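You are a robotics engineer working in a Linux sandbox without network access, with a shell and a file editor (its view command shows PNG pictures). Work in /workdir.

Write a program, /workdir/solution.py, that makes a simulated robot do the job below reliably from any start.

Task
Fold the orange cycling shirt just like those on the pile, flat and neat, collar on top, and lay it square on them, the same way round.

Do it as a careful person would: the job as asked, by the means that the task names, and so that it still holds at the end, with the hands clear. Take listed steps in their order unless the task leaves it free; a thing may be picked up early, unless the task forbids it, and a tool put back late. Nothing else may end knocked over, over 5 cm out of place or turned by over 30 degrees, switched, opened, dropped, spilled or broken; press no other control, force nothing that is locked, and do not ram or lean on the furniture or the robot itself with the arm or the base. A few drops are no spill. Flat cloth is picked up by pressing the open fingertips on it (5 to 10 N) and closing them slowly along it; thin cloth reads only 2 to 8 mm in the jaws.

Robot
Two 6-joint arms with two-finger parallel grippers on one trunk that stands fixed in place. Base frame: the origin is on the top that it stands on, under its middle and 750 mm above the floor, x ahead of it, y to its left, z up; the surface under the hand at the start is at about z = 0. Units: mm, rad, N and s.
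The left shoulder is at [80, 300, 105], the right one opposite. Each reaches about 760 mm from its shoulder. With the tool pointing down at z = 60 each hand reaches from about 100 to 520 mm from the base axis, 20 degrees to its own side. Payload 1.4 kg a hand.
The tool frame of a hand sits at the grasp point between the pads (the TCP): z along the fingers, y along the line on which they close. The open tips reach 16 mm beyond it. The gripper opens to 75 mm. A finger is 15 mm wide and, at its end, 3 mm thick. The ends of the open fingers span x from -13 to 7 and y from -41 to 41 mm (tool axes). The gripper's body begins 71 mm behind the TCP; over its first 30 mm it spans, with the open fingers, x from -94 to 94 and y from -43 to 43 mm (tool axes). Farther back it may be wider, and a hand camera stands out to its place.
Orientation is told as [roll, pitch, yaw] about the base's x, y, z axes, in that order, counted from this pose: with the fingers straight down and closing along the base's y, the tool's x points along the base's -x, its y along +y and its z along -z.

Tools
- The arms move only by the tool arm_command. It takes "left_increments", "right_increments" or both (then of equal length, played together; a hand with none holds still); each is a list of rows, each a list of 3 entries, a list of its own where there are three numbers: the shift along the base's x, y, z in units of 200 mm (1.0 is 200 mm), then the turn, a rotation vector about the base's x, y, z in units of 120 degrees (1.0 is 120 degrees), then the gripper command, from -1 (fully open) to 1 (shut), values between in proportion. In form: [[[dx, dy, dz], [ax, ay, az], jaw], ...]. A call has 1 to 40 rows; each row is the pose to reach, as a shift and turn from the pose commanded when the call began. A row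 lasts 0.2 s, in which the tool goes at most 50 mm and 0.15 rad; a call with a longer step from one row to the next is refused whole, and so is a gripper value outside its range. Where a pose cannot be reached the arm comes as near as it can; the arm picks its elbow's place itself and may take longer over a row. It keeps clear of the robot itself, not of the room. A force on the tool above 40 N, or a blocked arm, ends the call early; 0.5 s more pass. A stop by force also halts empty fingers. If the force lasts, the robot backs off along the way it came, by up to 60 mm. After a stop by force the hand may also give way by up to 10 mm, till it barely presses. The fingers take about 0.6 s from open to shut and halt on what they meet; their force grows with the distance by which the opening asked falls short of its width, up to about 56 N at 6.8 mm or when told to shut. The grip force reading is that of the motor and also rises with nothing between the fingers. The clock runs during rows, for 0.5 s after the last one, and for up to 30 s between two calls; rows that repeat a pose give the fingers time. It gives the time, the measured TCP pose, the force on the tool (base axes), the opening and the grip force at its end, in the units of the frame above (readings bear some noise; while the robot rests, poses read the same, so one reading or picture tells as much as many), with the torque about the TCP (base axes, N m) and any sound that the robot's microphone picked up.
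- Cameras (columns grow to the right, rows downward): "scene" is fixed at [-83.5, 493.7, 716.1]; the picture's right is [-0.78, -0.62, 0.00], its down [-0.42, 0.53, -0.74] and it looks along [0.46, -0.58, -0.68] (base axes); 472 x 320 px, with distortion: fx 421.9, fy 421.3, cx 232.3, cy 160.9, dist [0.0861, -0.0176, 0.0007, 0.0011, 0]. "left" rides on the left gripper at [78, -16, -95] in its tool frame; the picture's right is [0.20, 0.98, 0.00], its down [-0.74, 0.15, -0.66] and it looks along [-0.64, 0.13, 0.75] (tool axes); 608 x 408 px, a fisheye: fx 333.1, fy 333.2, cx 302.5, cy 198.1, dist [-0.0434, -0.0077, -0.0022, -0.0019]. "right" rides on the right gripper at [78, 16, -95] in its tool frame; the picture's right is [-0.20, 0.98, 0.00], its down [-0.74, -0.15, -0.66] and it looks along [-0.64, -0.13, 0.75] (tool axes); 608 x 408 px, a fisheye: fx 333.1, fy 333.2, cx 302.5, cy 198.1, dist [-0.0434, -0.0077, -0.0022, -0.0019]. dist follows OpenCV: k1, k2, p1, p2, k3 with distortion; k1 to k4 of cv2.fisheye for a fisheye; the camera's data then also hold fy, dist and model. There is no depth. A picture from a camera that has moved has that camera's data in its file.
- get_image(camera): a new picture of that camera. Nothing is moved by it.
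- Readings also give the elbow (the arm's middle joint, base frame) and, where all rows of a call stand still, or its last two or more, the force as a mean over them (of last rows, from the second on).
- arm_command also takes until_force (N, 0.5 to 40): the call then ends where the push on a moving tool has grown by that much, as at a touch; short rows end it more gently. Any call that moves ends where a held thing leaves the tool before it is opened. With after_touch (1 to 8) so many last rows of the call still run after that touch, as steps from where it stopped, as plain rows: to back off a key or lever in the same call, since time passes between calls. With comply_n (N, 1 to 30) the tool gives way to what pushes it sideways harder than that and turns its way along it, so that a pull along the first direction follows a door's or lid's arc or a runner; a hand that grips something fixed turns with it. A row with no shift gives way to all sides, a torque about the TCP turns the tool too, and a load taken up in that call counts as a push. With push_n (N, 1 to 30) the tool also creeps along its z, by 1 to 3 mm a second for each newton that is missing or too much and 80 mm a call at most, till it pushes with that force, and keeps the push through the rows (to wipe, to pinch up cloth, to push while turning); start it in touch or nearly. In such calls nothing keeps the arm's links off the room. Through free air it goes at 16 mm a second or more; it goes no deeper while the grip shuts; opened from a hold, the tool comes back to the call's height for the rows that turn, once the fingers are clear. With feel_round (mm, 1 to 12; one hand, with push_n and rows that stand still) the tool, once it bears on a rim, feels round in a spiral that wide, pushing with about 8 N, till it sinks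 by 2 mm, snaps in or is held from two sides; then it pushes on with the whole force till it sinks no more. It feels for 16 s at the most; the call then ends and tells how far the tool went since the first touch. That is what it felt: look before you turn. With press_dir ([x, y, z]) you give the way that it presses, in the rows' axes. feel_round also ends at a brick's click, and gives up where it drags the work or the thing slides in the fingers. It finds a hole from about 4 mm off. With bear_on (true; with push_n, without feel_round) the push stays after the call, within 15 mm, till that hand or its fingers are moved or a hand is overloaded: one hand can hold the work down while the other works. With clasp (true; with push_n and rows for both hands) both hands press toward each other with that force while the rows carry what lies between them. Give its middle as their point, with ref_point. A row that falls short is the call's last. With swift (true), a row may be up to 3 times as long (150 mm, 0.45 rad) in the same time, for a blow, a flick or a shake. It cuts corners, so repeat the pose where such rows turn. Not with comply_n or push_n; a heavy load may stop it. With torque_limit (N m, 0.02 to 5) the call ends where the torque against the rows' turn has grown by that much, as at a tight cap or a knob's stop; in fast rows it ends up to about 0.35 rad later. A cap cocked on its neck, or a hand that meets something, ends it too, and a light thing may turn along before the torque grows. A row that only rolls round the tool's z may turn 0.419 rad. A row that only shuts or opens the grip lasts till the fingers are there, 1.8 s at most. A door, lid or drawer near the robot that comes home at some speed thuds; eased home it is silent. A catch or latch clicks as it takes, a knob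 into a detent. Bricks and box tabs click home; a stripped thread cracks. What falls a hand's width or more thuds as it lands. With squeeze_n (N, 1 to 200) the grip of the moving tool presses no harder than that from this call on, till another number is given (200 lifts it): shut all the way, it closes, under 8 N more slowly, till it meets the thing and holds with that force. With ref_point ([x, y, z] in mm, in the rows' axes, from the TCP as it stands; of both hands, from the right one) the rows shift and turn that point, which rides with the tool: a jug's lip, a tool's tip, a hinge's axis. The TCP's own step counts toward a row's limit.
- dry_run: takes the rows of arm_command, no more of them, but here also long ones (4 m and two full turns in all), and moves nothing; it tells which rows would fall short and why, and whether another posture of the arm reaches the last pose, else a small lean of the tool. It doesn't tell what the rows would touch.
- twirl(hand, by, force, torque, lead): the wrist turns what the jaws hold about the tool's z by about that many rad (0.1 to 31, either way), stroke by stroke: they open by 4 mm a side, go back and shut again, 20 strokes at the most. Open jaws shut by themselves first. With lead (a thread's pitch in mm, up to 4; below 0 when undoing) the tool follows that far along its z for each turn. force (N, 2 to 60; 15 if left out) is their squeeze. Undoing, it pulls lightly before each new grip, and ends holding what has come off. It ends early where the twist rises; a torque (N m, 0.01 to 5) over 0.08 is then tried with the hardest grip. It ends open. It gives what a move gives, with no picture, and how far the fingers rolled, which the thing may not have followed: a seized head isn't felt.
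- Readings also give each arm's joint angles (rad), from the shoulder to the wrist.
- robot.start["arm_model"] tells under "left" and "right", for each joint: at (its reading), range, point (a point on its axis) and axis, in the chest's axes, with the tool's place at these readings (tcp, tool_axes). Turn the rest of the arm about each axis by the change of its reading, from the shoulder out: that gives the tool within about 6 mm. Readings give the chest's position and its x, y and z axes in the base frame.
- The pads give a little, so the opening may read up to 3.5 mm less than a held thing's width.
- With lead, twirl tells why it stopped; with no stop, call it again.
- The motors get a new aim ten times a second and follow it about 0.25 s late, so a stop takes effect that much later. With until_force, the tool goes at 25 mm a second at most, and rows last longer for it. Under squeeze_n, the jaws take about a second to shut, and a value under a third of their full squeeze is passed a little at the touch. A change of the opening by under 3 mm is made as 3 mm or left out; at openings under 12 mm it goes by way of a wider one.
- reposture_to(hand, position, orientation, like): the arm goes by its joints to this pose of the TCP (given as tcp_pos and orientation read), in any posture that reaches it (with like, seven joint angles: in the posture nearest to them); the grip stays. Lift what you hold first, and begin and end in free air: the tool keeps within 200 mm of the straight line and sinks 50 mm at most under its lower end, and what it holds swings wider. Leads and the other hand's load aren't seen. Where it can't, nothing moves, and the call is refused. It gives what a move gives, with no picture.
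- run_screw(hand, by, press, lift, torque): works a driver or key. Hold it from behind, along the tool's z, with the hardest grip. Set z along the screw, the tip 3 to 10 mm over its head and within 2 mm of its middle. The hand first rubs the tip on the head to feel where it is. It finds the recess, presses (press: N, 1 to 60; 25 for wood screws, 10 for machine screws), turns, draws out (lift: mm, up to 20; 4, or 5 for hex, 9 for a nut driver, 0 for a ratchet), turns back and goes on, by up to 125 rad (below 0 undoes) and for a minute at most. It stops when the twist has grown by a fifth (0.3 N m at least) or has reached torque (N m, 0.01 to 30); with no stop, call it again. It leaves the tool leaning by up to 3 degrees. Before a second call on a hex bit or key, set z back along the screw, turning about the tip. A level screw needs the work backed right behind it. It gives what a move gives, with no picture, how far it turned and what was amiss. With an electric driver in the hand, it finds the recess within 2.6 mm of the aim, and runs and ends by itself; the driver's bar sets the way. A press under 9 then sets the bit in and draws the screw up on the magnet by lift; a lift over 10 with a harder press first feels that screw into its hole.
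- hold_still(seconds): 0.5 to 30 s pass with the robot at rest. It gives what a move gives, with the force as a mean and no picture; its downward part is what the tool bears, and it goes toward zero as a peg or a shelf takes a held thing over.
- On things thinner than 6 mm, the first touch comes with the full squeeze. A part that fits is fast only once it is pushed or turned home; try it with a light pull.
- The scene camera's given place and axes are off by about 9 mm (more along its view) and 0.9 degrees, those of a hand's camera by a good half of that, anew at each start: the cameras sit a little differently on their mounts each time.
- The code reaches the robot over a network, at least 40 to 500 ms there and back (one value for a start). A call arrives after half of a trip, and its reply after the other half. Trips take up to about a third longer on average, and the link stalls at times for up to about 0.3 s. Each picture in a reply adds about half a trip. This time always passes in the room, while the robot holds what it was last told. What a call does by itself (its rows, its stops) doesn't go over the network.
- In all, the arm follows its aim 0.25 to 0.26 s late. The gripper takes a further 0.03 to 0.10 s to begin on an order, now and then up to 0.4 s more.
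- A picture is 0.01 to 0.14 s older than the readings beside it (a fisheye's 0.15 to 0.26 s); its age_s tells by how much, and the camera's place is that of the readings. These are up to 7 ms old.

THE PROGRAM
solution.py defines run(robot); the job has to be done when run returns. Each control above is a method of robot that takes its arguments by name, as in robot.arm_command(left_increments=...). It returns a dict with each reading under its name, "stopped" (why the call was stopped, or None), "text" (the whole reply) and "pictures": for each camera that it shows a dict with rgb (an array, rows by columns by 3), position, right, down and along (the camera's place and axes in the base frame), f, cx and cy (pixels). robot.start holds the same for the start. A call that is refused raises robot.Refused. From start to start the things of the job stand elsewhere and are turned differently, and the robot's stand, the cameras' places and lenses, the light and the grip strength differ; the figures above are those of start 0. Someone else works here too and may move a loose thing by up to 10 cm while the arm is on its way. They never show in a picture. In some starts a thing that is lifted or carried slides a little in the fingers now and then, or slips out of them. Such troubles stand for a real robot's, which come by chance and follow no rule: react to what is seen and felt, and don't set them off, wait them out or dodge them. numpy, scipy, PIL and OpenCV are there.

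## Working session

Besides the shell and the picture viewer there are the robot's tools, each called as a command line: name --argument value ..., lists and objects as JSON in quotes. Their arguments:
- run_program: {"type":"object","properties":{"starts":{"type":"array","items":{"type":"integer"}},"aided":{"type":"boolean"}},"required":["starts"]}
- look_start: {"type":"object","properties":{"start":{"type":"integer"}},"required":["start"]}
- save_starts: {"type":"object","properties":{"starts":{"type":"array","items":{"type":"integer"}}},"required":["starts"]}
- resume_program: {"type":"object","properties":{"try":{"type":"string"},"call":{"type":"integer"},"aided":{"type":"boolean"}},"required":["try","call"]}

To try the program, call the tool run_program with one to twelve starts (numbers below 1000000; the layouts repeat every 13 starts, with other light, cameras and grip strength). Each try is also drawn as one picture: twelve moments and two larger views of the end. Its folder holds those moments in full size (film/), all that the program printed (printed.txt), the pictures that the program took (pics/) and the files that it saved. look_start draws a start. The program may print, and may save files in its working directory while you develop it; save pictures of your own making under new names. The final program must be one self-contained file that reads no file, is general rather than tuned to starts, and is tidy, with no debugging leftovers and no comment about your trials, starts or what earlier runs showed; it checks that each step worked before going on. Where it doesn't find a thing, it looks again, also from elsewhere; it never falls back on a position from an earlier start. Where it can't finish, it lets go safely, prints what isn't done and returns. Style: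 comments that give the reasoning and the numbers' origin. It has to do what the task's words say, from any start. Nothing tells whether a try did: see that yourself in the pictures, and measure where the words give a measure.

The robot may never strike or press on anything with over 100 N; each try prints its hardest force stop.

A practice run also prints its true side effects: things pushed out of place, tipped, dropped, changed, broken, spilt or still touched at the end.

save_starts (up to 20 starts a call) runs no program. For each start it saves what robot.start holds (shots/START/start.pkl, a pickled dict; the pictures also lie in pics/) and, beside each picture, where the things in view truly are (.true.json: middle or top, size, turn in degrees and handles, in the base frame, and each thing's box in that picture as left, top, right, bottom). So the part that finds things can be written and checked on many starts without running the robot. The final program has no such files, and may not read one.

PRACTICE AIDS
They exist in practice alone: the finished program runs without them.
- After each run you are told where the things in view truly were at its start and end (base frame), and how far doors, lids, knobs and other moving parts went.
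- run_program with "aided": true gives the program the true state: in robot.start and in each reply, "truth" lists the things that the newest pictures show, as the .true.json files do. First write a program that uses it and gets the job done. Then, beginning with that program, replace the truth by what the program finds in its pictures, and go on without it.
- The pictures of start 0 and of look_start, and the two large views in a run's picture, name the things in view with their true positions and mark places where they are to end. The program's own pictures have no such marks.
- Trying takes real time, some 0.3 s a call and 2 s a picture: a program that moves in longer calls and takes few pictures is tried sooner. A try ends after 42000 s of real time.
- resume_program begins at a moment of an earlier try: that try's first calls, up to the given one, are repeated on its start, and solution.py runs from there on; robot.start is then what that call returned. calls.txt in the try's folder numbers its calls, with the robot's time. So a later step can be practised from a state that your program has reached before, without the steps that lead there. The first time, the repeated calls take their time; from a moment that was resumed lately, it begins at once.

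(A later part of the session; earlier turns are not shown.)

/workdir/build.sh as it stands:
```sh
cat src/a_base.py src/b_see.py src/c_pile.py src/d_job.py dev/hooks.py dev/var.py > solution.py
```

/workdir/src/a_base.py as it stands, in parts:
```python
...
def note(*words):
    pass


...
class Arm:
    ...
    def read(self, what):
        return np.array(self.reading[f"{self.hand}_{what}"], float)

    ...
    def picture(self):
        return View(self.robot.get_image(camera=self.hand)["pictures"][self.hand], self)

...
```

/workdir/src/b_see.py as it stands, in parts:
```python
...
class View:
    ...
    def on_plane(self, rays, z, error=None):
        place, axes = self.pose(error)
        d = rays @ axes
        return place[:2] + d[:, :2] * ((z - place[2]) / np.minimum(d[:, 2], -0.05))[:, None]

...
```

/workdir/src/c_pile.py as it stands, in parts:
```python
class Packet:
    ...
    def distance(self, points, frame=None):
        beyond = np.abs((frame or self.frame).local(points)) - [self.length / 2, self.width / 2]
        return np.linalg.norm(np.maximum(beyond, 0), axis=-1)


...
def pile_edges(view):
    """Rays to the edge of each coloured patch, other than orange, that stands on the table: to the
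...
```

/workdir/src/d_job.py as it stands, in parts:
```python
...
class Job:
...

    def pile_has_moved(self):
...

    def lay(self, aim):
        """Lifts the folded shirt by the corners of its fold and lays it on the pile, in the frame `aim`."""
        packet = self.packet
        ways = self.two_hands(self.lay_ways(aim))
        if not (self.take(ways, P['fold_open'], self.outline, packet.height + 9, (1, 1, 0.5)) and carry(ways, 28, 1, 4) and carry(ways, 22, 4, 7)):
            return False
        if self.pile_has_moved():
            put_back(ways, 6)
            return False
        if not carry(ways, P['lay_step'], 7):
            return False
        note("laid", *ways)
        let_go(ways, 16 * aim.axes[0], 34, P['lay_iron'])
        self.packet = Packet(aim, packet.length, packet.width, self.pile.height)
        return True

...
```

```bash
cd /workdir && cat src/a_base.py
```

```text
import functools
import itertools

import cv2
import numpy as np
from scipy.ndimage import map_coordinates
from scipy.optimize import least_squares
from scipy.spatial import cKDTree
from scipy.spatial.transform import Rotation

HANDS = ("left", "right")
DOWN = np.diag([-1.0, 1.0, -1.0])   # tool axes at orientation [0, 0, 0]
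TIP = np.array([-3.0, 0.0, 16.0])   # middle of the fingertips in the tool frame
OPENING = 75.0
HELD_BACK = "the robot held the arm back"


class Trouble(Exception):
    """A step has failed in a way that the program cannot mend."""


def note(*words):
    pass


# ---------------------------------------------------------------- geometry

def unit(v):
    v = np.asarray(v, float)
    return v / (np.linalg.norm(v) + 1e-12)


def turn(vector):
    return Rotation.from_rotvec(vector).as_matrix()


def turn_vector(matrix):
    return Rotation.from_matrix(matrix).as_rotvec()


def bearing(v):
    return np.arctan2(v[1], v[0])


def toward(angle):
    return np.array([np.cos(angle), np.sin(angle)])


def wrap(angle):
    return (angle + np.pi) % (2 * np.pi) - np.pi


def at(xy, z):
    return np.array([xy[0], xy[1], z], float)


def normal(v):
    return np.array([-v[1], v[0]])


def limit(v, most):
    return v * min(1.0, most / (np.linalg.norm(v) + 1e-12))


class Frame:
    """A garment's own axes on the table: u from collar to hem, v to the left of that."""

    def __init__(self, origin, angle):
        self.origin, self.angle = np.array(origin, float), float(angle)
        self.axes = np.array([toward(angle), toward(angle + np.pi / 2)])

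    def world(self, uv):
        return self.origin + np.asarray(uv, float) @ self.axes

    def local(self, xy):
        return (np.asarray(xy, float) - self.origin) @ self.axes.T

    def moved(self, uv, by=0.0):
        return Frame(self.world(uv), self.angle + by)

    def seen(self, other):
        """The shift and turn that lead from this frame to the other."""
        return self.local(other.origin), wrap(other.angle - self.angle)

    def between(self, other, share, turned):
        return Frame(self.origin + (other.origin - self.origin) * share, self.angle + turned)


def edge_distance(points, polygon):
    """Distance of each point from an anticlockwise polygon, positive outside."""
    side = np.roll(polygon, -1, 0) - polygon
    d = points[:, None] - polygon
    t = np.clip((d * side).sum(-1) / (side * side).sum(-1), 0, 1)
    r = d - t[..., None] * side
    i = (r * r).sum(-1).argmin(1)
    r, side = r[np.arange(len(points)), i], side[i]
    return np.hypot(*r.T) * np.sign(r[:, 0] * side[:, 1] - r[:, 1] * side[:, 0])


def box(length, width):
    return np.array([(-1, -1), (1, -1), (1, 1), (-1, 1)]) * [length / 2, width / 2]


def along_line(corners, step=4.0):
    """Evenly spaced points on a line through the given corners."""
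    corners = np.asarray(corners, float)
    s = np.r_[0, np.cumsum(np.linalg.norm(np.diff(corners, axis=0), axis=1))]
    t = np.linspace(0, s[-1], max(2, int(s[-1] / step)))
    return np.c_[np.interp(t, s, corners[:, 0]), np.interp(t, s, corners[:, 1])]


# ---------------------------------------------------------------- the arms

def aim_at(xy, z, heading, lean=(0, 0)):
    """A goal for the fingertips: their place, the bearing along which they close and the way they point."""
    return at(xy, z), heading, unit(at(lean, -1))


class Arm:
    """One arm: its kinematics and the errors of its readings.

    Postures (q) are true joint angles, that is readings plus `offsets`; only `move`
    turns them into commands."""

    JOINTS = [0, 1, 3, 4, 5, 6]     # the third entry of the readings is no joint
    STIFFNESS = np.array([80, 80, 80, 10, 10, 10.0])    # N m per rad
    # Spheres that wrap the base, the upper arm, the forearm, the wrist and the hand, fitted to the
    # places where dry_run reports that one arm meets the other. The hand's are given in tool axes.
    HAND = np.array([(-75, 0, -108), (-42, 52, -102), (-42, -52, -102), (88, 24, -112), (42, 15, -110), (-15, 0, -50.0), TIP])
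    BODY = np.array([(x, y, -85.0) for x in (-90, -30, 30) for y in (-40, 40)])
    RADII = np.array([57, 55, 55, 55, 55, 45, 45, 32, 46, 33, 33, 14, 11, 11, 9, 8, 15, 5])

    def __init__(self, robot, hand):
        self.robot, self.hand, self.reading = robot, hand, robot.start
        self.other = self.pile = None
        self.side = 1 if hand == "left" else -1     # the arms are mirror images
        model = robot.start["arm_model"][hand]
        chest = np.array(robot.start["chest position"], float)
        self.q0 = np.array(model["at"])[self.JOINTS]
        self.points = np.array(model["point"])[self.JOINTS] + chest
        self.axes = np.array([unit(a) for a in np.array(model["axis"])[self.JOINTS]])
        self.cross = np.array([np.cross(np.eye(3), a) for a in self.axes])
        self.tcp0 = np.array(model["tcp"]) + chest
        self.tool0 = Rotation.from_matrix(np.array(model["tool_axes"]).T).as_matrix()
        self.base = self.points[0, :2]
        ranges = np.array(model["range"])[self.JOINTS]
        self.low, self.high = ranges[:, 0] + 0.08, ranges[:, 1] - 0.08
        self.low[2] = 0.75          # a nearly straight arm follows its aim badly
        if hand == "right":
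            self.low[0] = -0.36     # a bicycle's handlebar overhangs the table beside this elbow
        self.offsets = np.zeros(6)
        self.rest = np.array([max(-0.5, self.low[0] + 0.15), -0.1, 1.5, 1.3, np.pi / 2, 0.0])
        self.resting_spheres = self.spheres(*self.chain(self.rest))
        self.mount = np.zeros(6)    # the camera's turn and shift on its mount, in tool axes
        self.aim, self.opening = self.read_pose(), OPENING
        picture = robot.start["pictures"][hand]
        place, tool = self.aim
        self.lens = {k: v for k, v in picture.items() if k != "rgb"}
        self.camera = tool.T @ (picture["position"] - place)
        self.camera_axes = np.array([picture["right"], picture["down"], picture["along"]]) @ tool

    def read(self, what):
        return np.array(self.reading[f"{self.hand}_{what}"], float)

    def read_pose(self):
        return self.read("tcp_pos"), Rotation.from_euler("xyz", self.read("orientation")).as_matrix() @ DOWN

    def posture(self):
        return self.read("joint angles")[self.JOINTS] + self.offsets

    def reach(self, xy):
        return np.linalg.norm(np.asarray(xy) - self.base, axis=-1)

    def chain(self, q):
        """TCP, tool axes, and a point and the axis of each joint."""
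        R, t, points, axes = np.eye(3), np.zeros(3), [], []
        for point, axis, K, d in zip(self.points, self.axes, self.cross, q - self.q0):
            points.append(R @ point + t)
            axes.append(R @ axis)
            step = np.eye(3) + np.sin(d) * K + (1 - np.cos(d)) * K @ K
            t, R = t + R @ (point - step @ point), R @ step
        return R @ self.tcp0 + t, R @ self.tool0, np.array(points), np.array(axes)

    def tip(self, q=None):
        place, tool = self.chain(self.posture() if q is None else q)[:2]
        return place + tool @ TIP, tool

    def lowest(self, q=None):
        """The height of the fingertips' lower corner: they are 20 mm wide."""
        tip, tool = self.tip(q)
        return tip[2] - 10 * abs(tool[2, 0])

    def spheres(self, place, tool, points, axes):
        shoulder, elbow, forearm, wrist = points[1:5]
        ahead, outward = unit(forearm - elbow), self.side * axes[4]
        crank = elbow + 89 * np.cross(ahead, axes[2])
        return np.vstack([at(self.base, 40), np.linspace(shoulder, elbow, 4), crank, (crank + forearm) / 2 - 35 * ahead,
                          forearm - 70 * ahead, (2 * forearm + wrist) / 3, wrist + 31 * outward, wrist - 38 * outward,
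                          place + self.HAND * [1, -self.side, 1] @ tool.T])

    def guarded(self, q):
        """The spheres where the robot's own collision guard, which goes by the readings, has them."""
        return self.spheres(*self.chain(q - self.offsets))

    def misfit(self, q, goal, level):
        """How badly a posture meets a goal, and the middles of the arm's spheres.

        The place counts most; the fingers point as asked where reach and room allow. `level`
        keeps both tips equally high, or as unequally as the goal has them, as a pinch needs."""
        place, tool, points, axes = self.chain(q)
        elbow, spheres = points[2], self.spheres(place, tool, points, axes)
        body = place + np.vstack([self.BODY, self.camera]) @ tool.T
        # The hand and the wrist stay well over what the fingertips touch, and over the pile.
        parts = np.vstack([body, spheres[5:11] - np.outer(self.RADII[5:11], [0, 0, 1])])
        floor = min(goal[0][2], 60) + 48
        if self.pile:
            floor = np.maximum(floor, (self.pile.height + 30) * np.clip((70 - self.pile.distance(parts[:, :2])) / 35, 0, 1))
        # Clearances from the arm's base, the mast's wide foot and its pole at which dry_run finds
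        # the way free, plus 10 mm.
        crowding = [*(112 - self.reach(body[:, :2])), *(76 - np.hypot(np.hypot(*body[:, :2].T), np.maximum(body[:, 2] - 105, 0))),
                    (30 + self.RADII - np.hypot(*spheres[:, :2].T)).max(), (floor - parts[:, 2]).max()]
        # The elbow stays over the table, clear of the room behind it.
        crowding += [0.5 * max(0, abs(elbow[1]) - 260) - 30 - elbow[0]]
        slope = np.clip(goal[2][:2] @ toward(goal[1]), -0.2, 0.2)
        return np.r_[3 * (place + tool @ TIP - goal[0]), 40 * wrap(bearing(tool[:, 1]) - goal[1]), (40 if level else 20) * (tool[:, 2] - goal[2]),
                     (150 if level else 0) * (tool[2, 1] - slope), np.maximum(crowding, 0)], spheres

    def guess(self, goal):
        azimuth = bearing(goal[0][:2] - self.base)
        return np.r_[-self.side * azimuth, self.q0[1:5], -self.side * wrap(azimuth + np.pi / 2 - goal[1])]

    def pressed(self, q, newtons):
        """The aim that makes the soft joints press the fingertips straight down from posture q."""
        _, _, points, axes = self.chain(q)
        torques = np.cross(axes, self.tip(q)[0] - points)[:, 2] * -newtons / 1000
        return q + torques / self.STIFFNESS

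    def aimed_posture(self):
        q = self.posture() - self.offsets
        for _ in range(6):
            place, tool, points, axes = self.chain(q)
            J = np.vstack([np.cross(axes, place - points).T, 200 * axes.T])
            error = np.r_[self.aim[0] - place, 200 * turn_vector(self.aim[1] @ tool.T)]
            q = q + np.linalg.solve(J.T @ J + 10 * np.eye(6), J.T @ error)
        return q + self.offsets

    def row_count(self, a, b, step, swing):
        """How many rows lead from posture a to b, each of `step` mm and `swing` rad at most."""
        poses = [self.chain(a + (b - a) * f)[:2] for f in np.linspace(0, 1, 9)]
        return int(np.ceil(8 * max(max(np.linalg.norm(p[0] - o[0]) / step, np.linalg.norm(turn_vector(p[1] @ o[1].T)) / swing)
                                   for o, p in zip(poses, poses[1:]))))

    def clearance(self, way):
        """The least gap to the other arm, as that stands now, on a way through these postures."""
        other = self.other.guarded(self.other.posture())
        return min(gaps(self.guarded(q), other).min() for a, b in zip(way, way[1:]) for q in np.linspace(a, b, 13)[1:])

    def free_way(self, goal):
        """Straight, or else round the other arm by the best of some detours, outward or upward."""
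        now = self.posture()
        ways = [[now, goal]]
        if self.clearance(ways[0]) < 30:
            for q in (now, goal):
                swung = np.r_[max(q[0] - 0.35, min(q[0], -0.2)), q[1:]]
                moved = [shifted({self: q}, [x, self.side * y, z])[self] for x, y, z in ((0, 70, 30), (60, 50, 30), (0, 40, 90), (0, 170, 30))]
                ways += [[now, via, goal] for via in [swung] + moved]
        return max(ways, key=lambda way: min(self.clearance(way), 30))[1:]

    def travel(self, goal, opening=None):
        """A quick move through free air. Such rows cut corners, so the last posture is repeated."""
        for _ in range(3):
            stopped = move({self: self.free_way(goal) + [goal]}, 125, opening, swift=True)
            if stopped != HELD_BACK:
                break
            # Halfway to its rest the arm is clear of its joints' ends and of the other arm.
            move({self: [(self.posture() + self.rest) / 2]}, 45)
        if stopped:
            raise Trouble(f"the {self.hand} arm was stopped on its way ({stopped})")

    def park(self):
        """Drawn up and swung outward, out of the other arm's way and view."""
        if np.abs(self.posture() - self.rest).max() > 0.2:
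            self.travel(self.rest)

    def view_posture(self, points, side=0):
        """The high posture whose camera sees the points best. The wrist is rolled far over, to
        either `side`, since only then the camera looks down past the fingers."""
        free = free_field(self.hand, 14)
        best, now = None, self.posture()
        swings = np.arange(max(-1.0, self.low[0] + 0.1), 1.6, 0.06)
        c, s = np.cos(swings)[:, None], -self.side * np.sin(swings)[:, None]
        x, y = (points - self.base).T
        swung = np.stack([c * x + s * y + self.base[0], c * y - s * x + self.base[1], 0 * c * x], -1)
        for shoulder, elbow in ((-0.15, 0.95), (0.0, 0.9), (0.25, 0.78), (0.1, 1.1), (0.5, 0.78)):
            for yaw, roll in ((0.55, 1.3), (0.35, 1.6), (0.3, 1.9), (0.1, 1.95), (-0.1, 1.95)):
                for way in (side,) if side else (1, -1):
                    q = np.array([0, shoulder, elbow, 1.43, np.pi / 2 - way * yaw, way * roll])
                    place, tool = self.chain(q)[:2]
                    eye = place + tool @ self.camera
                    seen = pick(free, project(self.lens, (swung - eye) @ tool @ self.camera_axes.T))
                    steep = (eye[2] / np.linalg.norm(swung - eye, axis=-1)).min(1)
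                    score = 4 * seen.mean(1) + steep - 0.015 * abs(q[5] - now[5])
                    for hand_part in (eye, place + tool @ [44, 0, -165.0]):
                        dx, dy = hand_part[:2] - self.base
                        ahead = self.base[0] + c[:, 0] * dx - s[:, 0] * dy
                        score -= ahead < 170        # keeps the hand well ahead of the mast
                    if not best or score.max() > best[0]:
                        best = score.max(), np.r_[swings[score.argmax()], q[1:]]
        return np.clip(best[1], self.low + self.offsets, self.high + self.offsets)

    def picture(self):
        return View(self.robot.get_image(camera=self.hand)["pictures"][self.hand], self)

    def look(self, points, side=0):
        self.travel(self.view_posture(np.asarray(points, float), side), opening=0)
        return self.picture()


def gaps(left, right):
    return np.linalg.norm(left[:, None] - right, axis=-1) - Arm.RADII[:, None] - Arm.RADII


def solve(goals, near, level, steady=12):
    """The postures, for one arm or both, that best meet their goals, and what is left of the misfit."""
    arms = list(goals)
    misread = [arm.guarded(near[arm]) - arm.spheres(*arm.chain(near[arm])) for arm in arms]

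    def misfit(x):
        errors, spheres = zip(*(arm.misfit(q, goals[arm], level) for arm, q in zip(arms, x.reshape(-1, 6))))
        guarded = np.add(spheres, misread)
        if len(arms) == 2:
            # The spheres fit to 15 mm, and each arm may stray by nearly 10.
            # Staying near the last postures keeps the way from there clear as well.
            gap = np.minimum(gaps(*guarded), gaps(*spheres) + 10)
            errors += (np.maximum((40 if level else 35) - gap, 0).ravel(), steady * (x - first))
        else:
            errors += ([max(32 - gaps(guarded[0], arms[0].other.resting_spheres).min(), 0)],)
        return np.concatenate(errors)

    low, high, first = (np.concatenate(x) for x in zip(*((arm.low + arm.offsets, arm.high + arm.offsets, near[arm]) for arm in arms)))
    fit = least_squares(misfit, np.clip(first, low + 1e-3, high - 1e-3), bounds=(low, high), ftol=1e-4, xtol=1e-4, max_nfev=40)
    return dict(zip(arms, fit.x.reshape(-1, 6))), np.sqrt(2 * fit.cost)


def shifted(postures, by, level=False):
    """The postures with the fingertips moved by so much (all alike, or a row for each arm) and the
    hands turned no more than they must."""
    goals = {}
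    for (arm, q), step in zip(postures.items(), np.broadcast_to(by, (len(postures), 3))):
        tip, tool = arm.tip(q)
        goals[arm] = tip + step, bearing(tool[:, 1]), tool[:, 2]
    return solve(goals, postures, level)[0]


def through(*steps):
    """The ways that lead through these postures."""
    return {arm: [step[arm] for step in steps] for arm in steps[0]}


def plan(ways, level=1, flipping=0):
    """Each arm's postures through its goals, the first `level` of them level, with the jaws whichever
    way round suits the whole way best. Also gives the worst misfit, or `flipping` if a flip costs more."""
    best = None
    for flips in itertools.product((0, np.pi), repeat=len(ways)):
        steps, worst = [], flipping * any(flips)
        for i, step in enumerate(zip(*ways.values())):
            goals = {arm: (tip, heading + flip, pointing) for arm, flip, (tip, heading, pointing) in zip(ways, flips, step)}
            near = steps[-1] if steps else {arm: solve({arm: goal}, {arm: arm.guess(goal)}, True)[0][arm] for arm, goal in goals.items()}
            postures, cost = solve(goals, near, i < level, 12 if steps else 0)
            steps.append(postures)
            worst = max(worst, cost * (1.5 if i < level else 1))
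            if best and worst > best[1]:
                break
        else:
            best = through(*steps), worst
    return best


def move(ways, step, opening=None, touching=False, swift=False):
    """Leads one arm or both through their postures, in time with each other and in rows of `step` mm
    at most. `opening` may be a list, with one for each posture. Returns why the robot stopped, or None."""
    arms = list(ways)
    now = [arm.aimed_posture() for arm in arms]
    openings = np.broadcast_to(arms[0].opening if opening is None else opening, len(ways[arms[0]]))
    jaws, rows = arms[0].opening if np.ndim(opening) else openings[0], []
    for goals, wanted in zip(zip(*ways.values()), openings):
        n = max(1, *(arm.row_count(a, b, step, 0.39 if swift else 0.13) for arm, a, b in zip(arms, now, goals)))
        rows += [([a + (b - a) * i / n for a, b in zip(now, goals)], jaws + (wanted - jaws) * i / n) for i in range(1, n + 1)]
        now, jaws = goals, wanted
    for first in range(0, len(rows), 40):
        increments, aims = {arm.hand + "_increments": [] for arm in arms}, {}
        for postures, jaws in rows[first:first + 40]:
            for arm, q in zip(arms, postures):
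                place, tool = aims[arm] = arm.chain(q - arm.offsets)[:2]
                increments[arm.hand + "_increments"].append(
                    [((place - arm.aim[0]) / 200).tolist(), (turn_vector(tool @ arm.aim[1].T) / np.radians(120)).tolist(),
                     float(np.clip(1 - 2 * jaws / OPENING, -1, 1))])
        try:
            reading = arms[0].robot.arm_command(**increments, swift=swift)
        except arms[0].robot.Refused as refusal:
            return str(refusal)
        stopped = reading["stopped"]
        for arm, (place, tool) in aims.items():
            arm.reading, arm.opening = reading, jaws
            got, got_tool = arm.read_pose()
            note("moved", arm, rows, (place, tool), swift)
            if reading["stopped"]:
                arm.aim = got, got_tool
            elif touching:
                arm.aim = place, tool
            else:
                # Joint friction explains so many mm and rad, and more with cloth in tow. Beyond
                # that the robot has moved its aim, at a stop or to keep the arm clear of itself.
                play, angle = (np.array([6, 6, 11]), 0.03) if swift else (15, 0.06)
                arm.aim = got + np.clip(place - got, -play, play), turn(limit(turn_vector(tool @ got_tool.T), angle)) @ got_tool
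                if np.linalg.norm(place - got) > 40:
                    stopped = stopped or HELD_BACK
        if stopped:
            return stopped
    return None
```

```bash
cd /workdir && cat src/b_see.py src/c_pile.py dev/hooks.py
```

```text
# ---------------------------------------------------------------- seeing

def project(lens, rays):
    """Pixels of directions in a fisheye camera's own axes."""
    k = lens["dist"]
    r = np.hypot(rays[..., 0], rays[..., 1]) + 1e-9
    t = np.minimum(np.arctan2(r, rays[..., 2]), 1.45)
    scale = t * (1 + t**2 * (k[0] + t**2 * (k[1] + t**2 * (k[2] + t**2 * k[3])))) / r
    return np.stack([lens["cx"] + lens["f"] * rays[..., 0] * scale,
                     lens["cy"] + lens["fy"] * rays[..., 1] * scale], -1)


def unproject(lens, pixels):
    K = np.array([[lens["f"], 0, lens["cx"]], [0, lens["fy"], lens["cy"]], [0, 0, 1.0]])
    flat = cv2.fisheye.undistortPoints(pixels.reshape(-1, 1, 2).astype(float), K, np.array(lens["dist"], float))
    return np.c_[flat[:, 0], np.ones(len(pixels))]


def pick(image, pixels):
    """The image's values at these pixels, or at its rim for those beyond it."""
    column, row = np.moveaxis(pixels.round().astype(int), -1, 0)
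    return image[row.clip(0, image.shape[0] - 1), column.clip(0, image.shape[1] - 1)]


@functools.lru_cache(None)
def free_field(hand, margin):
    """Where a hand camera's picture shows neither its rim nor the shut fingers."""
    free = np.zeros((408, 608), np.uint8)
    cv2.circle(free, (302, 198), 330, 1, -1)
    fingers = np.array([(303, 148), (321, 148), (345, 205), (424, 300), (424, 315), (466, 315), (480, 408),
                        (165, 408), (170, 345), (218, 335), (222, 290), (285, 205)])
    cv2.fillPoly(free, [fingers if hand == "right" else fingers * [-1, 1] + [605, 0]], 0)
    return cv2.erode(free, np.ones((2 * margin + 1,) * 2), borderValue=0) > 0


def colours(rgb):
    """Hue in degrees, saturation and value from 0 to 1, after taking out the camera's colour cast
    (judged by the bright, pale pixels, which are mostly table)."""
    image = cv2.GaussianBlur(rgb.astype(np.float32), (0, 0), 0.8)
    pale = (image.min(2) > 0.75 * image.max(2)) & (image.min(2) > 120)
    if pale.sum() > 2000:
        white = np.median(image[pale], axis=0)
        image *= white.mean() / white
    return np.moveaxis(cv2.cvtColor(image / 255, cv2.COLOR_RGB2HSV), -1, 0)


def is_orange(rgb):
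    hue, saturation, value = colours(rgb)
    return ((hue < 33) | (hue > 352)) & (saturation > 0.36) & (value > 0.25)


class View:
    """A hand camera's picture, with the means to lay it on a level plane."""

    def __init__(self, picture, arm):
        self.rgb, self.lens, self.arm = picture["rgb"], picture, arm
        self.read_place = np.array(picture["position"], float)
        self.read_axes = np.array([picture["right"], picture["down"], picture["along"]], float)
        _, tool, points, axes = arm.chain(arm.posture() - arm.offsets)
        # How the camera turns and shifts with the six joint offsets and the six of its mount.
        self.sway = np.block([[axes.T, tool, np.zeros((3, 3))],
                              [np.cross(axes, self.read_place - points).T, np.zeros((3, 3)), tool]])
        self.shut = arm.opening < 5

    def pose(self, error=None):
        if error is None:
            error = self.sway @ np.r_[self.arm.offsets, self.arm.mount]
        return self.read_place + error[3:], self.read_axes @ turn(error[:3]).T

    def on_plane(self, rays, z, error=None):
        place, axes = self.pose(error)
        d = rays @ axes
        return place[:2] + d[:, :2] * ((z - place[2]) / np.minimum(d[:, 2], -0.05))[:, None]

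    def pixels(self, xy, z=0):
        place, axes = self.pose()
        return project(self.lens, (np.insert(xy, 2, z, axis=-1) - place) @ axes.T)

    def shows(self, xy, z=0):
        return pick(free_field(self.arm.hand, 6), self.pixels(xy, z))

    def bare(self, xy, z=0):
        """Whether the picture has the table's pale grey at these places."""
        _, saturation, value = colours(self.rgb)
        return pick((saturation < 0.25) & (value > 0.45), self.pixels(xy, z))

    def blobs(self, mask):
        """Outlines, in pixels, of the mask's sizeable patches, the largest first."""
        mask = cv2.morphologyEx(mask.astype(np.uint8), cv2.MORPH_OPEN, np.ones((3, 3)))
        found = cv2.findContours(mask, cv2.RETR_EXTERNAL, cv2.CHAIN_APPROX_NONE)[0]
        return [c[:, 0].astype(float) for c in sorted(found, key=cv2.contourArea, reverse=True)
                if cv2.contourArea(c) > 1500]

    def edge(self, outline):
        """Rays to an outline, set to a fraction of a pixel, which of them are the thing's own edge
        (and not the picture's or a finger's), and which have bare table beside them."""
        tangent = np.roll(outline, -3, 0) - np.roll(outline, 3, 0)
        across = tangent[:, ::-1] * [-1, 1] / (np.hypot(*tangent.T)[:, None] + 1e-9)
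        probe = outline[:, None] + across[:, None] * np.arange(-4, 4.1, 0.5)[:, None]
        colour = np.stack([map_coordinates(self.rgb[..., i].astype(float), [probe[..., 1], probe[..., 0]],
                                           order=1, mode="nearest") for i in range(3)], -1)
        inner, outer = colour[:, :2].mean(1), colour[:, -2:].mean(1)
        change = (outer - inner)[:, None]
        share = ((colour - inner[:, None]) * change).sum(-1) / ((change * change).sum(-1) + 1)
        pixels = outline + across * (4.25 - 0.5 * share.clip(0, 1).sum(1))[:, None].clip(-2, 2)
        own = pick(free_field(self.arm.hand, 4), outline)
        if not self.shut:
            own = (outer.max(1) > 110) & (np.abs(outline - [303.5, 203.5]) < [298, 198]).all(1)
        rays = unproject(self.lens, pixels)
        near = np.linalg.norm(self.on_plane(rays, 0) - [300, 0], axis=1) < 800
        return rays, own, own & near & (outer.min(1) > 90) & (outer.min(1) > 0.7 * outer.max(1))

    def shirt_edge(self):
        """`edge` for the orange patch that borders most on the table: wood in the room is orange too."""
        edges = [self.edge(outline) for outline in self.blobs(is_orange(self.rgb))[:6]]
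        edges = [e for e in edges if e[2].sum() > 60]
        return max(edges, key=lambda e: e[2].sum()) if edges else None

    def shirt_outline(self, z):
        """Points on the shirt's edge, which lies about z over the table."""
        edge = self.shirt_edge()
        return np.zeros((0, 2)) if edge is None else self.on_plane(edge[0][edge[1]], z)

    def edges_near(self, xy, radius, z):
        """Points near xy where orange cloth borders on the table; the fingers may part it into patches."""
        edges = [self.edge(outline) for outline in self.blobs(is_orange(self.rgb))[:6]]
        points = self.on_plane(np.vstack([np.zeros((0, 3))] + [rays[table] for rays, _, table in edges]), z)
        return points[np.linalg.norm(points - xy, axis=1) < radius]


class Shirt:
    """A T-shirt's cut in its own frame, from the middle of the collar's back edge.

    The numbers are this kind of shirt's outline, measured in calibrated pictures; `stretch`
    fits them to the one on the table."""

    CUT = np.array([(0, 0), (-2, 23), (-8, 42), (-17, 53), (-5, 66), (28, 147), (62, 210), (94, 260),
                    (187, 203), (170, 165), (433, 165)], float)

    def __init__(self, stretch=(1, 1)):
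        self.half = self.CUT * stretch
        self.outline = np.vstack([self.half[::-1], self.half[1:] * [1, -1]])
        self.top, self.length = self.half[3, 0], self.half[-1, 0]
        self.cuff, self.armpit, self.corner = self.half[7:9], self.half[9], self.half[10]


def find_flat_shirt(points):
    """The frame that lays the cut best on these edge points, and their median misfit."""
    points = points[::max(1, len(points) // 120)]
    outline, middle, fits = Shirt().outline, (points.min(0) + points.max(0)) / 2, []
    for angle in np.arange(0, 2 * np.pi, np.pi / 8):
        fit = least_squares(lambda x: edge_distance(Frame(x[:2], x[2]).local(points), outline),
                            np.r_[middle - 200 * toward(angle), angle], loss="soft_l1", f_scale=8,
                            x_scale=[1, 1, 0.005], max_nfev=25)
        fits.append((fit.cost, Frame(fit.x[:2], wrap(fit.x[2])), np.median(np.abs(fit.fun))))
    return min(fits, key=lambda f: f[0])[1:]


def calibrate(views, frame):
    """Fits the shirt's place and size and both arms' errors so that all views of the flat shirt agree.

    Sets the arms' offsets and mounts; returns the shirt's frame, its cut and the worst view's misfit."""
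    seen = [(view, view.shirt_edge()) for view in views]
    seen = [(view, edge[0][edge[2]][::4]) for view, edge in seen if edge is not None]
    # Expected sizes of the unknowns: the joints' add up to the stated 2 to 6 degrees at the hand.
    arm_spread = np.r_[np.radians([1, 1, 1.5, 1.5, 1.5, 2.5, 0.4, 0.4, 0.4]), 3, 3, 3]
    view_spread = np.r_[np.radians([0.3] * 3), 1.5, 1.5, 1.5]
    spread = np.r_[100, 100, 0.3, 0.01, 0.01, arm_spread, arm_spread, np.tile(view_spread, len(seen))]
    x = np.zeros(len(spread))

    def misfit(view, rays, y):
        return edge_distance(frame.moved(y[:2], y[2]).local(view.on_plane(rays, 2.5, y[5:])), Shirt(1 + y[3:5]).outline)

    steps = np.r_[0.1, 0.1, [2e-4] * 6, 0.1, 0.1, 0.1]
    for noise in (12, 8, 6, 5, 4, 3, 3, 2, 2, 1.5, 1.5, 1.5):       # mm
        curvature, pull, errors = np.diag(spread**-2), x / spread**2, []
        for i, (view, rays) in enumerate(seen):
            mix = np.zeros((11, len(x)))
            mix[:5, :5] = np.eye(5)
            first = 5 + 12 * HANDS.index(view.arm.hand)
            mix[5:, first:first + 12] = view.sway
            mix[5:, 29 + 6 * i:35 + 6 * i] = np.eye(6)
            y = mix @ x
            error = misfit(view, rays, y)
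            J = np.array([(misfit(view, rays, y + d) - error) / d.sum() for d in np.diag(steps)]).T @ mix
            # Points far worse than most of their view count for little.
            errors.append(np.median(np.abs(error)))
            trusted = max(noise, 2.5 * errors[-1])
            weight = 1 / (1 + (error / trusted)**2)**2 / max(noise, 0.3 * trusted)**2
            curvature += J.T @ (J * weight[:, None])
            pull += J.T @ (error * weight)
        x -= np.linalg.solve(curvature, pull)
    for view, _ in seen:
        first = 5 + 12 * HANDS.index(view.arm.hand)
        view.arm.offsets, view.arm.mount = x[first:first + 6], x[first + 6:first + 12]
    return frame.moved(x[:2], x[2]), Shirt(1 + x[3:5]), max(errors)


def follow(frame, marks, outline, view):
    """Moves the frame so that those of its marks that the view shows lie on the outline; also gives
    the share of them that do."""
    tree = cKDTree(outline)

    def misfit(x):
        places = frame.moved(x[:2], x[2]).world(marks)
        # A hidden mark counts as a fair miss, so that it neither drags the frame nor is a refuge.
        return np.where(view.shows(places), tree.query(places)[0], 12)

    # Someone may have moved the shirt by up to 100 mm.
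    guesses = sorted(itertools.product(range(-100, 101, 20), range(-100, 101, 20), (-0.15, 0, 0.15)), key=lambda x: np.minimum(misfit(x), 25).sum())
    fits = [least_squares(misfit, x, loss="cauchy", f_scale=5, x_scale=[1, 1, 0.005], max_nfev=30) for x in [(0, 0, 0)] + guesses[:5]]
    fit = min(fits, key=lambda f: f.cost)
    return frame.moved(fit.x[:2], fit.x[2]), np.mean(fit.fun < 6)


class Table:
    """A map, in cells of 10 mm, of where the views show table or the flat shirt on it."""

    CELLS = np.stack(np.meshgrid(np.arange(0, 800, 10.0), np.arange(-800, 800, 10.0), indexing="ij"), -1)

    def __init__(self, views, pile):
        votes = np.zeros(self.CELLS.shape[:2])
        for view in views:
            eye = view.pose()[0]
            bare = view.bare(self.CELLS) | pick(is_orange(view.rgb), view.pixels(self.CELLS))
            steep = np.linalg.norm(self.CELLS - eye[:2], axis=-1) < 1.5 * eye[2]
            votes += (view.shut & steep & view.shows(self.CELLS)) * np.where(bare, 1.1, -1)
        # The pile hides the table under and just behind it.
        under = edge_distance(self.CELLS.reshape(-1, 2), pile.corners()).reshape(votes.shape) < 25
        free = np.pad((votes > 0) | under, 1).astype(np.uint8)
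        self.margins = 10 * cv2.distanceTransform(cv2.morphologyEx(free, cv2.MORPH_CLOSE, np.ones((3, 3))), cv2.DIST_L2, 3) - 5

    def margin(self, points):
        """How far each point lies from the table's edge or anything fixed on it."""
        return pick(self.margins, ((points - self.CELLS[0, 0]) / 10 + 1)[..., ::-1])


class Packet:
    """A folded shirt: its frame (from its middle, u from the collar to the fold), its size, and the
    height of the surface on which the next thing lies."""

    def __init__(self, frame, length, width, height=0.0):
        self.frame, self.length, self.width, self.height = frame, length, width, height

    def corners(self, frame=None):
        return (frame or self.frame).world(box(self.length, self.width))

    def distance(self, points, frame=None):
        beyond = np.abs((frame or self.frame).local(points)) - [self.length / 2, self.width / 2]
        return np.linalg.norm(np.maximum(beyond, 0), axis=-1)


def side_lines(local):
    """Offset and slope of the left and right edges of a long patch, from the middle of its length."""
    u0, u1 = local[:, 0].min(), local[:, 0].max()
    middle = local[np.abs(local[:, 0] - (u0 + u1) / 2) < 0.33 * (u1 - u0)]
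    centre = (middle[:, 1].min() + middle[:, 1].max()) / 2
    return [np.polyfit(*middle[side * (middle[:, 1] - centre) > 0].T, 1) for side in (1, -1)]


def square_up(points, frame):
    """The frame shifted sideways and turned to run midway between these points' two side edges."""
    for _ in range(2):
        left, right = side_lines(frame.local(points))
        frame = frame.moved([0, (left[1] + right[1]) / 2], np.arctan((left[0] + right[0]) / 2))
    return frame


def end_at(local, v, way):
    """How far along u an outline reaches at this v, forward (way 1) or backward (-1)."""
    half = local[way * (local[:, 0] - local[:, 0].mean()) >= 0]
    off = np.abs(half[:, 1] - v)
    return way * (way * half[off <= max(7, off.min()), 0]).max()


def fit_box(points, frame):
    """The packet whose outline these points are, and which lies roughly along `frame`."""
    frame = square_up(points, frame)
    near, far = np.percentile(frame.local(points)[:, 0], [1, 92])
    frame = frame.moved([(near + far) / 2, 0])
    left, right = side_lines(frame.local(points))
    return Packet(frame, far - near, left[1] - right[1])


def fit_packet(points):
    """Frame (from the middle, u away from the collar), length and width of a folded shirt's outline,
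    and the depth of the collar's notch, which tells that end from the fold."""
    centre, size, degrees = cv2.minAreaRect(points.astype(np.float32))
    frame = square_up(points, Frame(centre, np.radians(degrees + (90 if size[1] > size[0] else 0))))
    left, right = side_lines(frame.local(points))
    u, v = frame.local(points).T
    width = left[1] - right[1]

    def notch(way):
        middle, wings = np.abs(v) < 0.08 * width, np.abs(np.abs(v) - 0.27 * width) < 0.1 * width
        if not middle.any() or not wings.any():
            return 0.0
        return np.mean([(way * u[wings & (s * v > 0)]).max(initial=0) for s in (1, -1)]) - (way * u[middle]).max()

    depths = notch(-1), notch(1)
    frame = frame.moved([(u.min() + u.max()) / 2, 0], 0 if depths[0] > depths[1] else np.pi)
    return frame, u.max() - u.min(), width, max(depths) - min(depths)


def pile_edges(view):
    """Rays to the edge of each coloured patch, other than orange, that stands on the table: to the
    top shirt's own edge, going by the patch's chief colour."""
    hue, saturation, value = colours(view.rgb)
    coloured = (saturation > 0.3) & (value > 0.15) & ~is_orange(view.rgb)
    for outline in view.blobs(coloured)[:8]:
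        if view.edge(outline)[2].mean() < 0.3:
            continue
        patch = cv2.fillPoly(np.zeros(hue.shape, np.uint8), [outline.astype(np.int32)], 1).astype(bool) & coloured
        chief = np.argmax(np.histogram(hue[patch], 24, (0, 360))[0]) * 15 + 7.5
        for top in view.blobs(patch & (np.abs(wrap(np.radians(hue - chief))) < 0.7))[:1]:
            rays, own, _ = view.edge(top)
            yield rays[own], own.mean()


def pile_edge(view, height):
    """Rays to the whole edge of a folded shirt that this view shows, or None."""
    for rays, whole in pile_edges(view):
        points = view.on_plane(rays, height)
        size = np.sort(cv2.minAreaRect(points.astype(np.float32))[1]) if len(points) > 50 else (0, 0)
        if whole > 0.97 and size[0] > 120 and size[1] < 330 and fit_packet(points)[3] > 6:
            return rays
    return None


def pile_height(views, edges, shirt):
    """The pile's height, from how large its top shirt looks: folded, that is half as long as the flat
    one, less 5 mm for the turn. Its edge lies 10 mm under its top, and each shirt adds 21 mm."""
    heights = []
    for view, rays in zip(views, edges):
        eye = view.pose()[0][2]
        heights.append(eye + 10 - eye * ((shirt.length - shirt.top) / 2 - 5) / fit_packet(view.on_plane(rays, 0))[1])
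    note("height", np.array(heights))
    return 21.0 * max(2, int(np.mean(heights) / 21 + 0.25))


# ======================= development only =======================
import warnings; warnings.simplefilter('ignore')
import time as _time, pickle as _pickle, traceback as _tb
_S = dict(n=0, t0=_time.time(), views=[], job=None)
def _log(*a):
    with open('log.txt', 'a') as f: print(*a, file=f)
def _top(view, frame, z, ur, vr, res=1.0):
    U, V = np.meshgrid(np.arange(*ur, res), np.arange(*vr, res), indexing='ij')
    xy = frame.world(np.stack([U, V], -1)); c, A = view.pose()
    uv = project(view.lens, (np.dstack([xy, np.full(U.shape, z)]) - c) @ A.T).astype(np.float32)
    im = cv2.remap(np.ascontiguousarray(view.rgb[:, :, ::-1]), uv[..., 0], uv[..., 1], cv2.INTER_CUBIC)
    for u in range(-200, 600, 50):
        for v in range(-300, 301, 50):
            cv2.circle(im, (int((v - vr[0]) / res), int((u - ur[0]) / res)), 1, (255, 0, 0) if u and v else (0, 160, 0), -1)
    return im
def _save(im, tag):
    _S['n'] += 1; cv2.imwrite(f"v{_S['n']:02d}_{tag}.jpg", im, [1, 93])
def _keep(tag, view, frame):
    _S['views'].append(dict(tag=tag, hand=view.arm.hand, lens=view.lens, pose=view.pose(), shut=view.shut, origin=frame.origin, angle=frame.angle))
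    _pickle.dump(_S['views'], open('views.pkl', 'wb'))
_S['moves'] = []
def _detail(w):
    A, B = w
    for qa, qb in zip(w[A], w[B]):
        (pa, Ta), (pb, Tb) = A.tip(qa), B.tip(qb); v = unit(pa - pb); g0 = (np.zeros(3), 0, np.zeros(3))
        sa, sb = A.misfit(qa, g0, 0)[1], B.misfit(qb, g0, 0)[1]
        g = np.linalg.norm(sa[:, None] - sb, axis=-1) - A.RADII[:, None] - A.RADII
        d = lambda T: '%3.0f/%3.0f cam%4.1f' % (np.degrees(np.arcsin(T[:, 2] @ v)), np.degrees(np.arcsin(T[:2, 2] @ -normal(v))), T[:, 0] @ v)
        _log('  PLANDETAIL', np.round(pa), np.round(pb), 'sep %.0f gap %.0f' % (np.linalg.norm(pa - pb), g.min()), np.unravel_index(g.argmin(), g.shape)[0], np.unravel_index(g.argmin(), g.shape)[1], d(Ta), d(Tb), np.round(qa, 1), np.round(qb, 1))
    return True
def note(what, *a):
    r = np.round; job = _S['job']
    if what in ('hover', 'shut', 'pinched', 'apex', 'laid'):
        if what == 'pinched': _log('GAP', job.stage, *[x.read('finger_gap') for x in a])
        if what in SNAP.get(job.stage, ()):
            for arm in a:
                v = arm.picture(); _keep(what, v, job.frame); _save(v.rgb[:, :, ::-1], job.stage + '_' + what + arm.hand[0])
            if what in ('apex', 'laid') and job.stage in SCENE: _save(job.robot.get_image(camera='scene')['pictures']['scene']['rgb'][:, :, ::-1], job.stage + '_' + what + 'S')
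    elif what == 'moved':
        arm, rows, aim, o = a; tip, tool = arm.tip(); err = arm.read_pose()[0] - aim[0]; R = arm.reading
        _S['moves'].append(dict(hand=arm.hand, aim=aim, q=arm.posture() - arm.offsets, F=arm.read('wrist_force'), T=arm.read('wrist_torque'), o=o, text=R.get('text'), n=len(rows)))
        _pickle.dump(_S['moves'], open('moves.pkl', 'wb'))
        _log(f" t={R['time']:.1f} {arm.hand[0]} n={len(rows)} tip {r(tip)} err {r(err)} lean {np.degrees(np.arccos(-tool[2,2])):.0f} hd {np.degrees(bearing(tool[:,1])):.0f} F {arm.read('wrist_force')} gap {arm.read('finger_gap')} q {r(arm.posture(),1)}", 'sw' if o else '', R['stopped'] or '', 'SHORT '+R['text'].split('arm can:')[1].split(chr(10))[0][:110] if 'arm can:' in R.get('text','') else '')
        if R['stopped'] and 'held thing' not in R['stopped']: print('stop', job.stage, R['stopped'][15:70])
    elif what == 'plan' and len(a[0]) == 2: _detail(a[0]); _log('PLAN lr', round(a[1], 1))
    elif what == 'plan':
        _log('PLAN', ''.join(x.hand[0] for x in a[0]), round(a[1], 1))
        for arm, way in a[0].items():
            for q in way: tip, T = arm.tip(q); _log('  PLANDETAIL', r(tip), 'reach %.0f lean %.0f hd %.0f' % (arm.reach(tip[:2]), np.degrees(np.arccos(-T[2, 2])), np.degrees(bearing(T[:, 1]))), r(q, 2))
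    elif what == 'trouble': _log(_tb.format_exc())
    elif what == 'calibrated': _log('CAL', r(job.frame.origin), r(np.degrees(job.frame.angle), 1), r(job.shirt.corner), r(a[1], 2), [r(np.degrees(x.offsets), 1) for x in job.arms])
    elif what == 'pile': p = job.pile; _log('PILE', r(p.frame.origin), r(np.degrees(p.frame.angle), 1), r(p.length), r(p.width), p.height); a[1:] and _keep(what, a[1], p.frame)
    elif what == 'table': _save(np.clip(job.table.margins*1.5+(job.table.margins>0)*60,0,255).astype(np.uint8)[::-1,::-1].repeat(2,0).repeat(2,1), 'table')
    elif what == 'watch':
        _log('WATCH', a[1].arm.hand, r(job.frame.origin), r(np.degrees(job.frame.angle), 1), r(a[2], 2)); _keep(what, a[1], job.frame)
        _save(_top(a[1], job.frame, 6, (-50, 470), (-190, 190)), 'top')
    elif what == 'packet':
        p = job.packet; _log('PACKET', a[1].arm.hand, r(p.frame.origin), r(np.degrees(p.frame.angle), 1), r(p.length), r(p.width)); _keep(what, a[1], p.frame)
        if not p.height: _save(_top(a[1], p.frame, 12, (-160, 160), (-150, 150), .7), 'pack')
        else: _save(_top(a[1], job.pile.frame, 52, (-160, 160), (-150, 150), .7), 'final')
    elif what == 'final':
        _keep(what, a[1], job.pile.frame); _save(_top(a[1], job.pile.frame, 55, (-160, 160), (-150, 150), .7), 'final')
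    else: _log(what.upper(), *[r(x, 2) if isinstance(x, (np.ndarray, float)) else x for x in a])
def _staged(name):
    fn = getattr(Job, name)
    def g(self, *a, **k):
        self.stage = name; _log('==', name); out = fn(self, *a, **k)
        if out is False: _log('FAILED', name)
        return out
    setattr(Job, name, g)
for _n in ('survey', 'fold_sleeve', 'slide', 'fold_in_half', 'lay', 'push_pile'): _staged(_n)
_init = Job.__init__
def _init2(self, robot): _init(self, robot); _S['job'] = self
Job.__init__ = _init2
_run = run
def run(robot):
    if 'truth' in robot.start:
        neck = [t for t in robot.start['truth'] if 'orange' in t['name']][0]['neck']
        key = int(np.argmin(np.linalg.norm(np.array(NECKS) - neck[:2], axis=1)))
        P.update(VARIANTS.get(key, {})); SNAP.update(P.get('snap', {})); _log('VARIANT', VARIANTS.get(key))
    try: _run(robot)
    except Exception: _log(_tb.format_exc()); print(_tb.format_exc()[-120:])
    _log('real', round(_time.time() - _S['t0']))
```

```bash
cd /workdir && python3 - <<'E'
import re
p='src/d_job.py'; s=open(p).read()
a=s.index('    def pile_has_moved(self):'); b=s.index('    def lay(self, aim):')
new='''    def pile_has_moved(self):
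        """Whether a hand over the pile sees the pile's edge well outside where it was. The shirt that
        hangs before the cameras hides much of it, and a pile left alone reads up to 20 mm."""
        pile, misses = self.pile, []
        for view in [arm.picture() for arm in self.arms]:
            edges = [view.on_plane(rays, pile.height - 10) for rays, _ in pile_edges(view) if len(rays) > 50]
            misses.append(min((np.percentile(pile.distance(edge), 90) for edge in edges), default=0))
        note("bare", np.array(misses))
        return max(misses) > 32

'''
s=s[:a]+new+s[b:]
open(p,'w').write(s)
E
sh build.sh && cat dev/fk.sh && sh dev/fk.sh 0 4 2>&1 | tail -20; grep -h "BARE\|MISFIT\|Trace\|Error" /tmp/fk_0/log.txt /tmp/fk_4/log.txt
```

```text
#!/bin/sh
# usage: fk.sh a b ... : runs the stand-in robot on these starts, two at a time; logs in /tmp/fk_N
for s in "$@"; do echo $s; done | xargs -P2 -I{} sh -c 'sed "s#/tmp/fk#/tmp/fk_{}#g" /workdir/dev/fake.py > /tmp/fake_{}.py; OMP_NUM_THREADS=1 OPENBLAS_NUM_THREADS=1 python3 /tmp/fake_{}.py {} 2>&1 | uniq -w 22 | tail -12'
start 0 sim 217 cpu 31.0 l1.9 l18.3 STEPS 9.38 9.38 STRIP [77.03  8.83] -5.2 [4.1508e+02 6.0000e-02] 0.0 81.43 70 [8, 0] lr15.3 TRAILED [75, 125] 200 [-0.44 -0.48  0.    0.04  0.    0.16 -0.58] LAYSTRAIN [469.75] GOAL [ 400. -160.] 180.0 34.5 r0.0 LAYSTRAIN [470.69] STEPS 470.69 25.4 GOAL [  3. 360.   2.] [302.58  98.83] 14.23 l14.7 LAYSTRAIN [0.] lr33.7 STEPS 416.92 26.02 GOAL [  1. 360.  -2.] [342.36 448.93] -27.08 l13.8
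start 4 sim 200 cpu 36.8 r0.0 r3.1 STEPS 303.03 125.13 GOAL [310.  78.   0.  15.] [ 312.64 -402.72] 65.7 r0.0 STEPS 218.3 79.87 GOAL [120. 350. -20. -35.] [ 141.41 -276.56] 30.56 r0.0 STEPS 37.82 37.82 STRIP [ 138.75 -276.8 ] 30.6 [ 4.1479e+02 -1.2000e-01] -0.0 81.36 90 [0, -45] lr11.6 TRAILED [131, 75] 206 [-1.3   3.35 -0.01  0.42 -0.85  0.15 -1.43] LAYSTRAIN [42.9] GOAL [ 380. -120.] 205.0 18.3 r0.0 LAYSTRAIN [41.44] lr14.3
BARE [3.44 4.44]
MISFIT [-5. -4. -5. -5.] [-3.  0.  5.  4. -0. -5.] [-4.05  0.01] -0.0
BARE [1.49 3.39]
MISFIT [-6. -5. -7. -7.] [-4.  0.  5.  5.  0. -4.] [-5.82  0.52] 0.0
```

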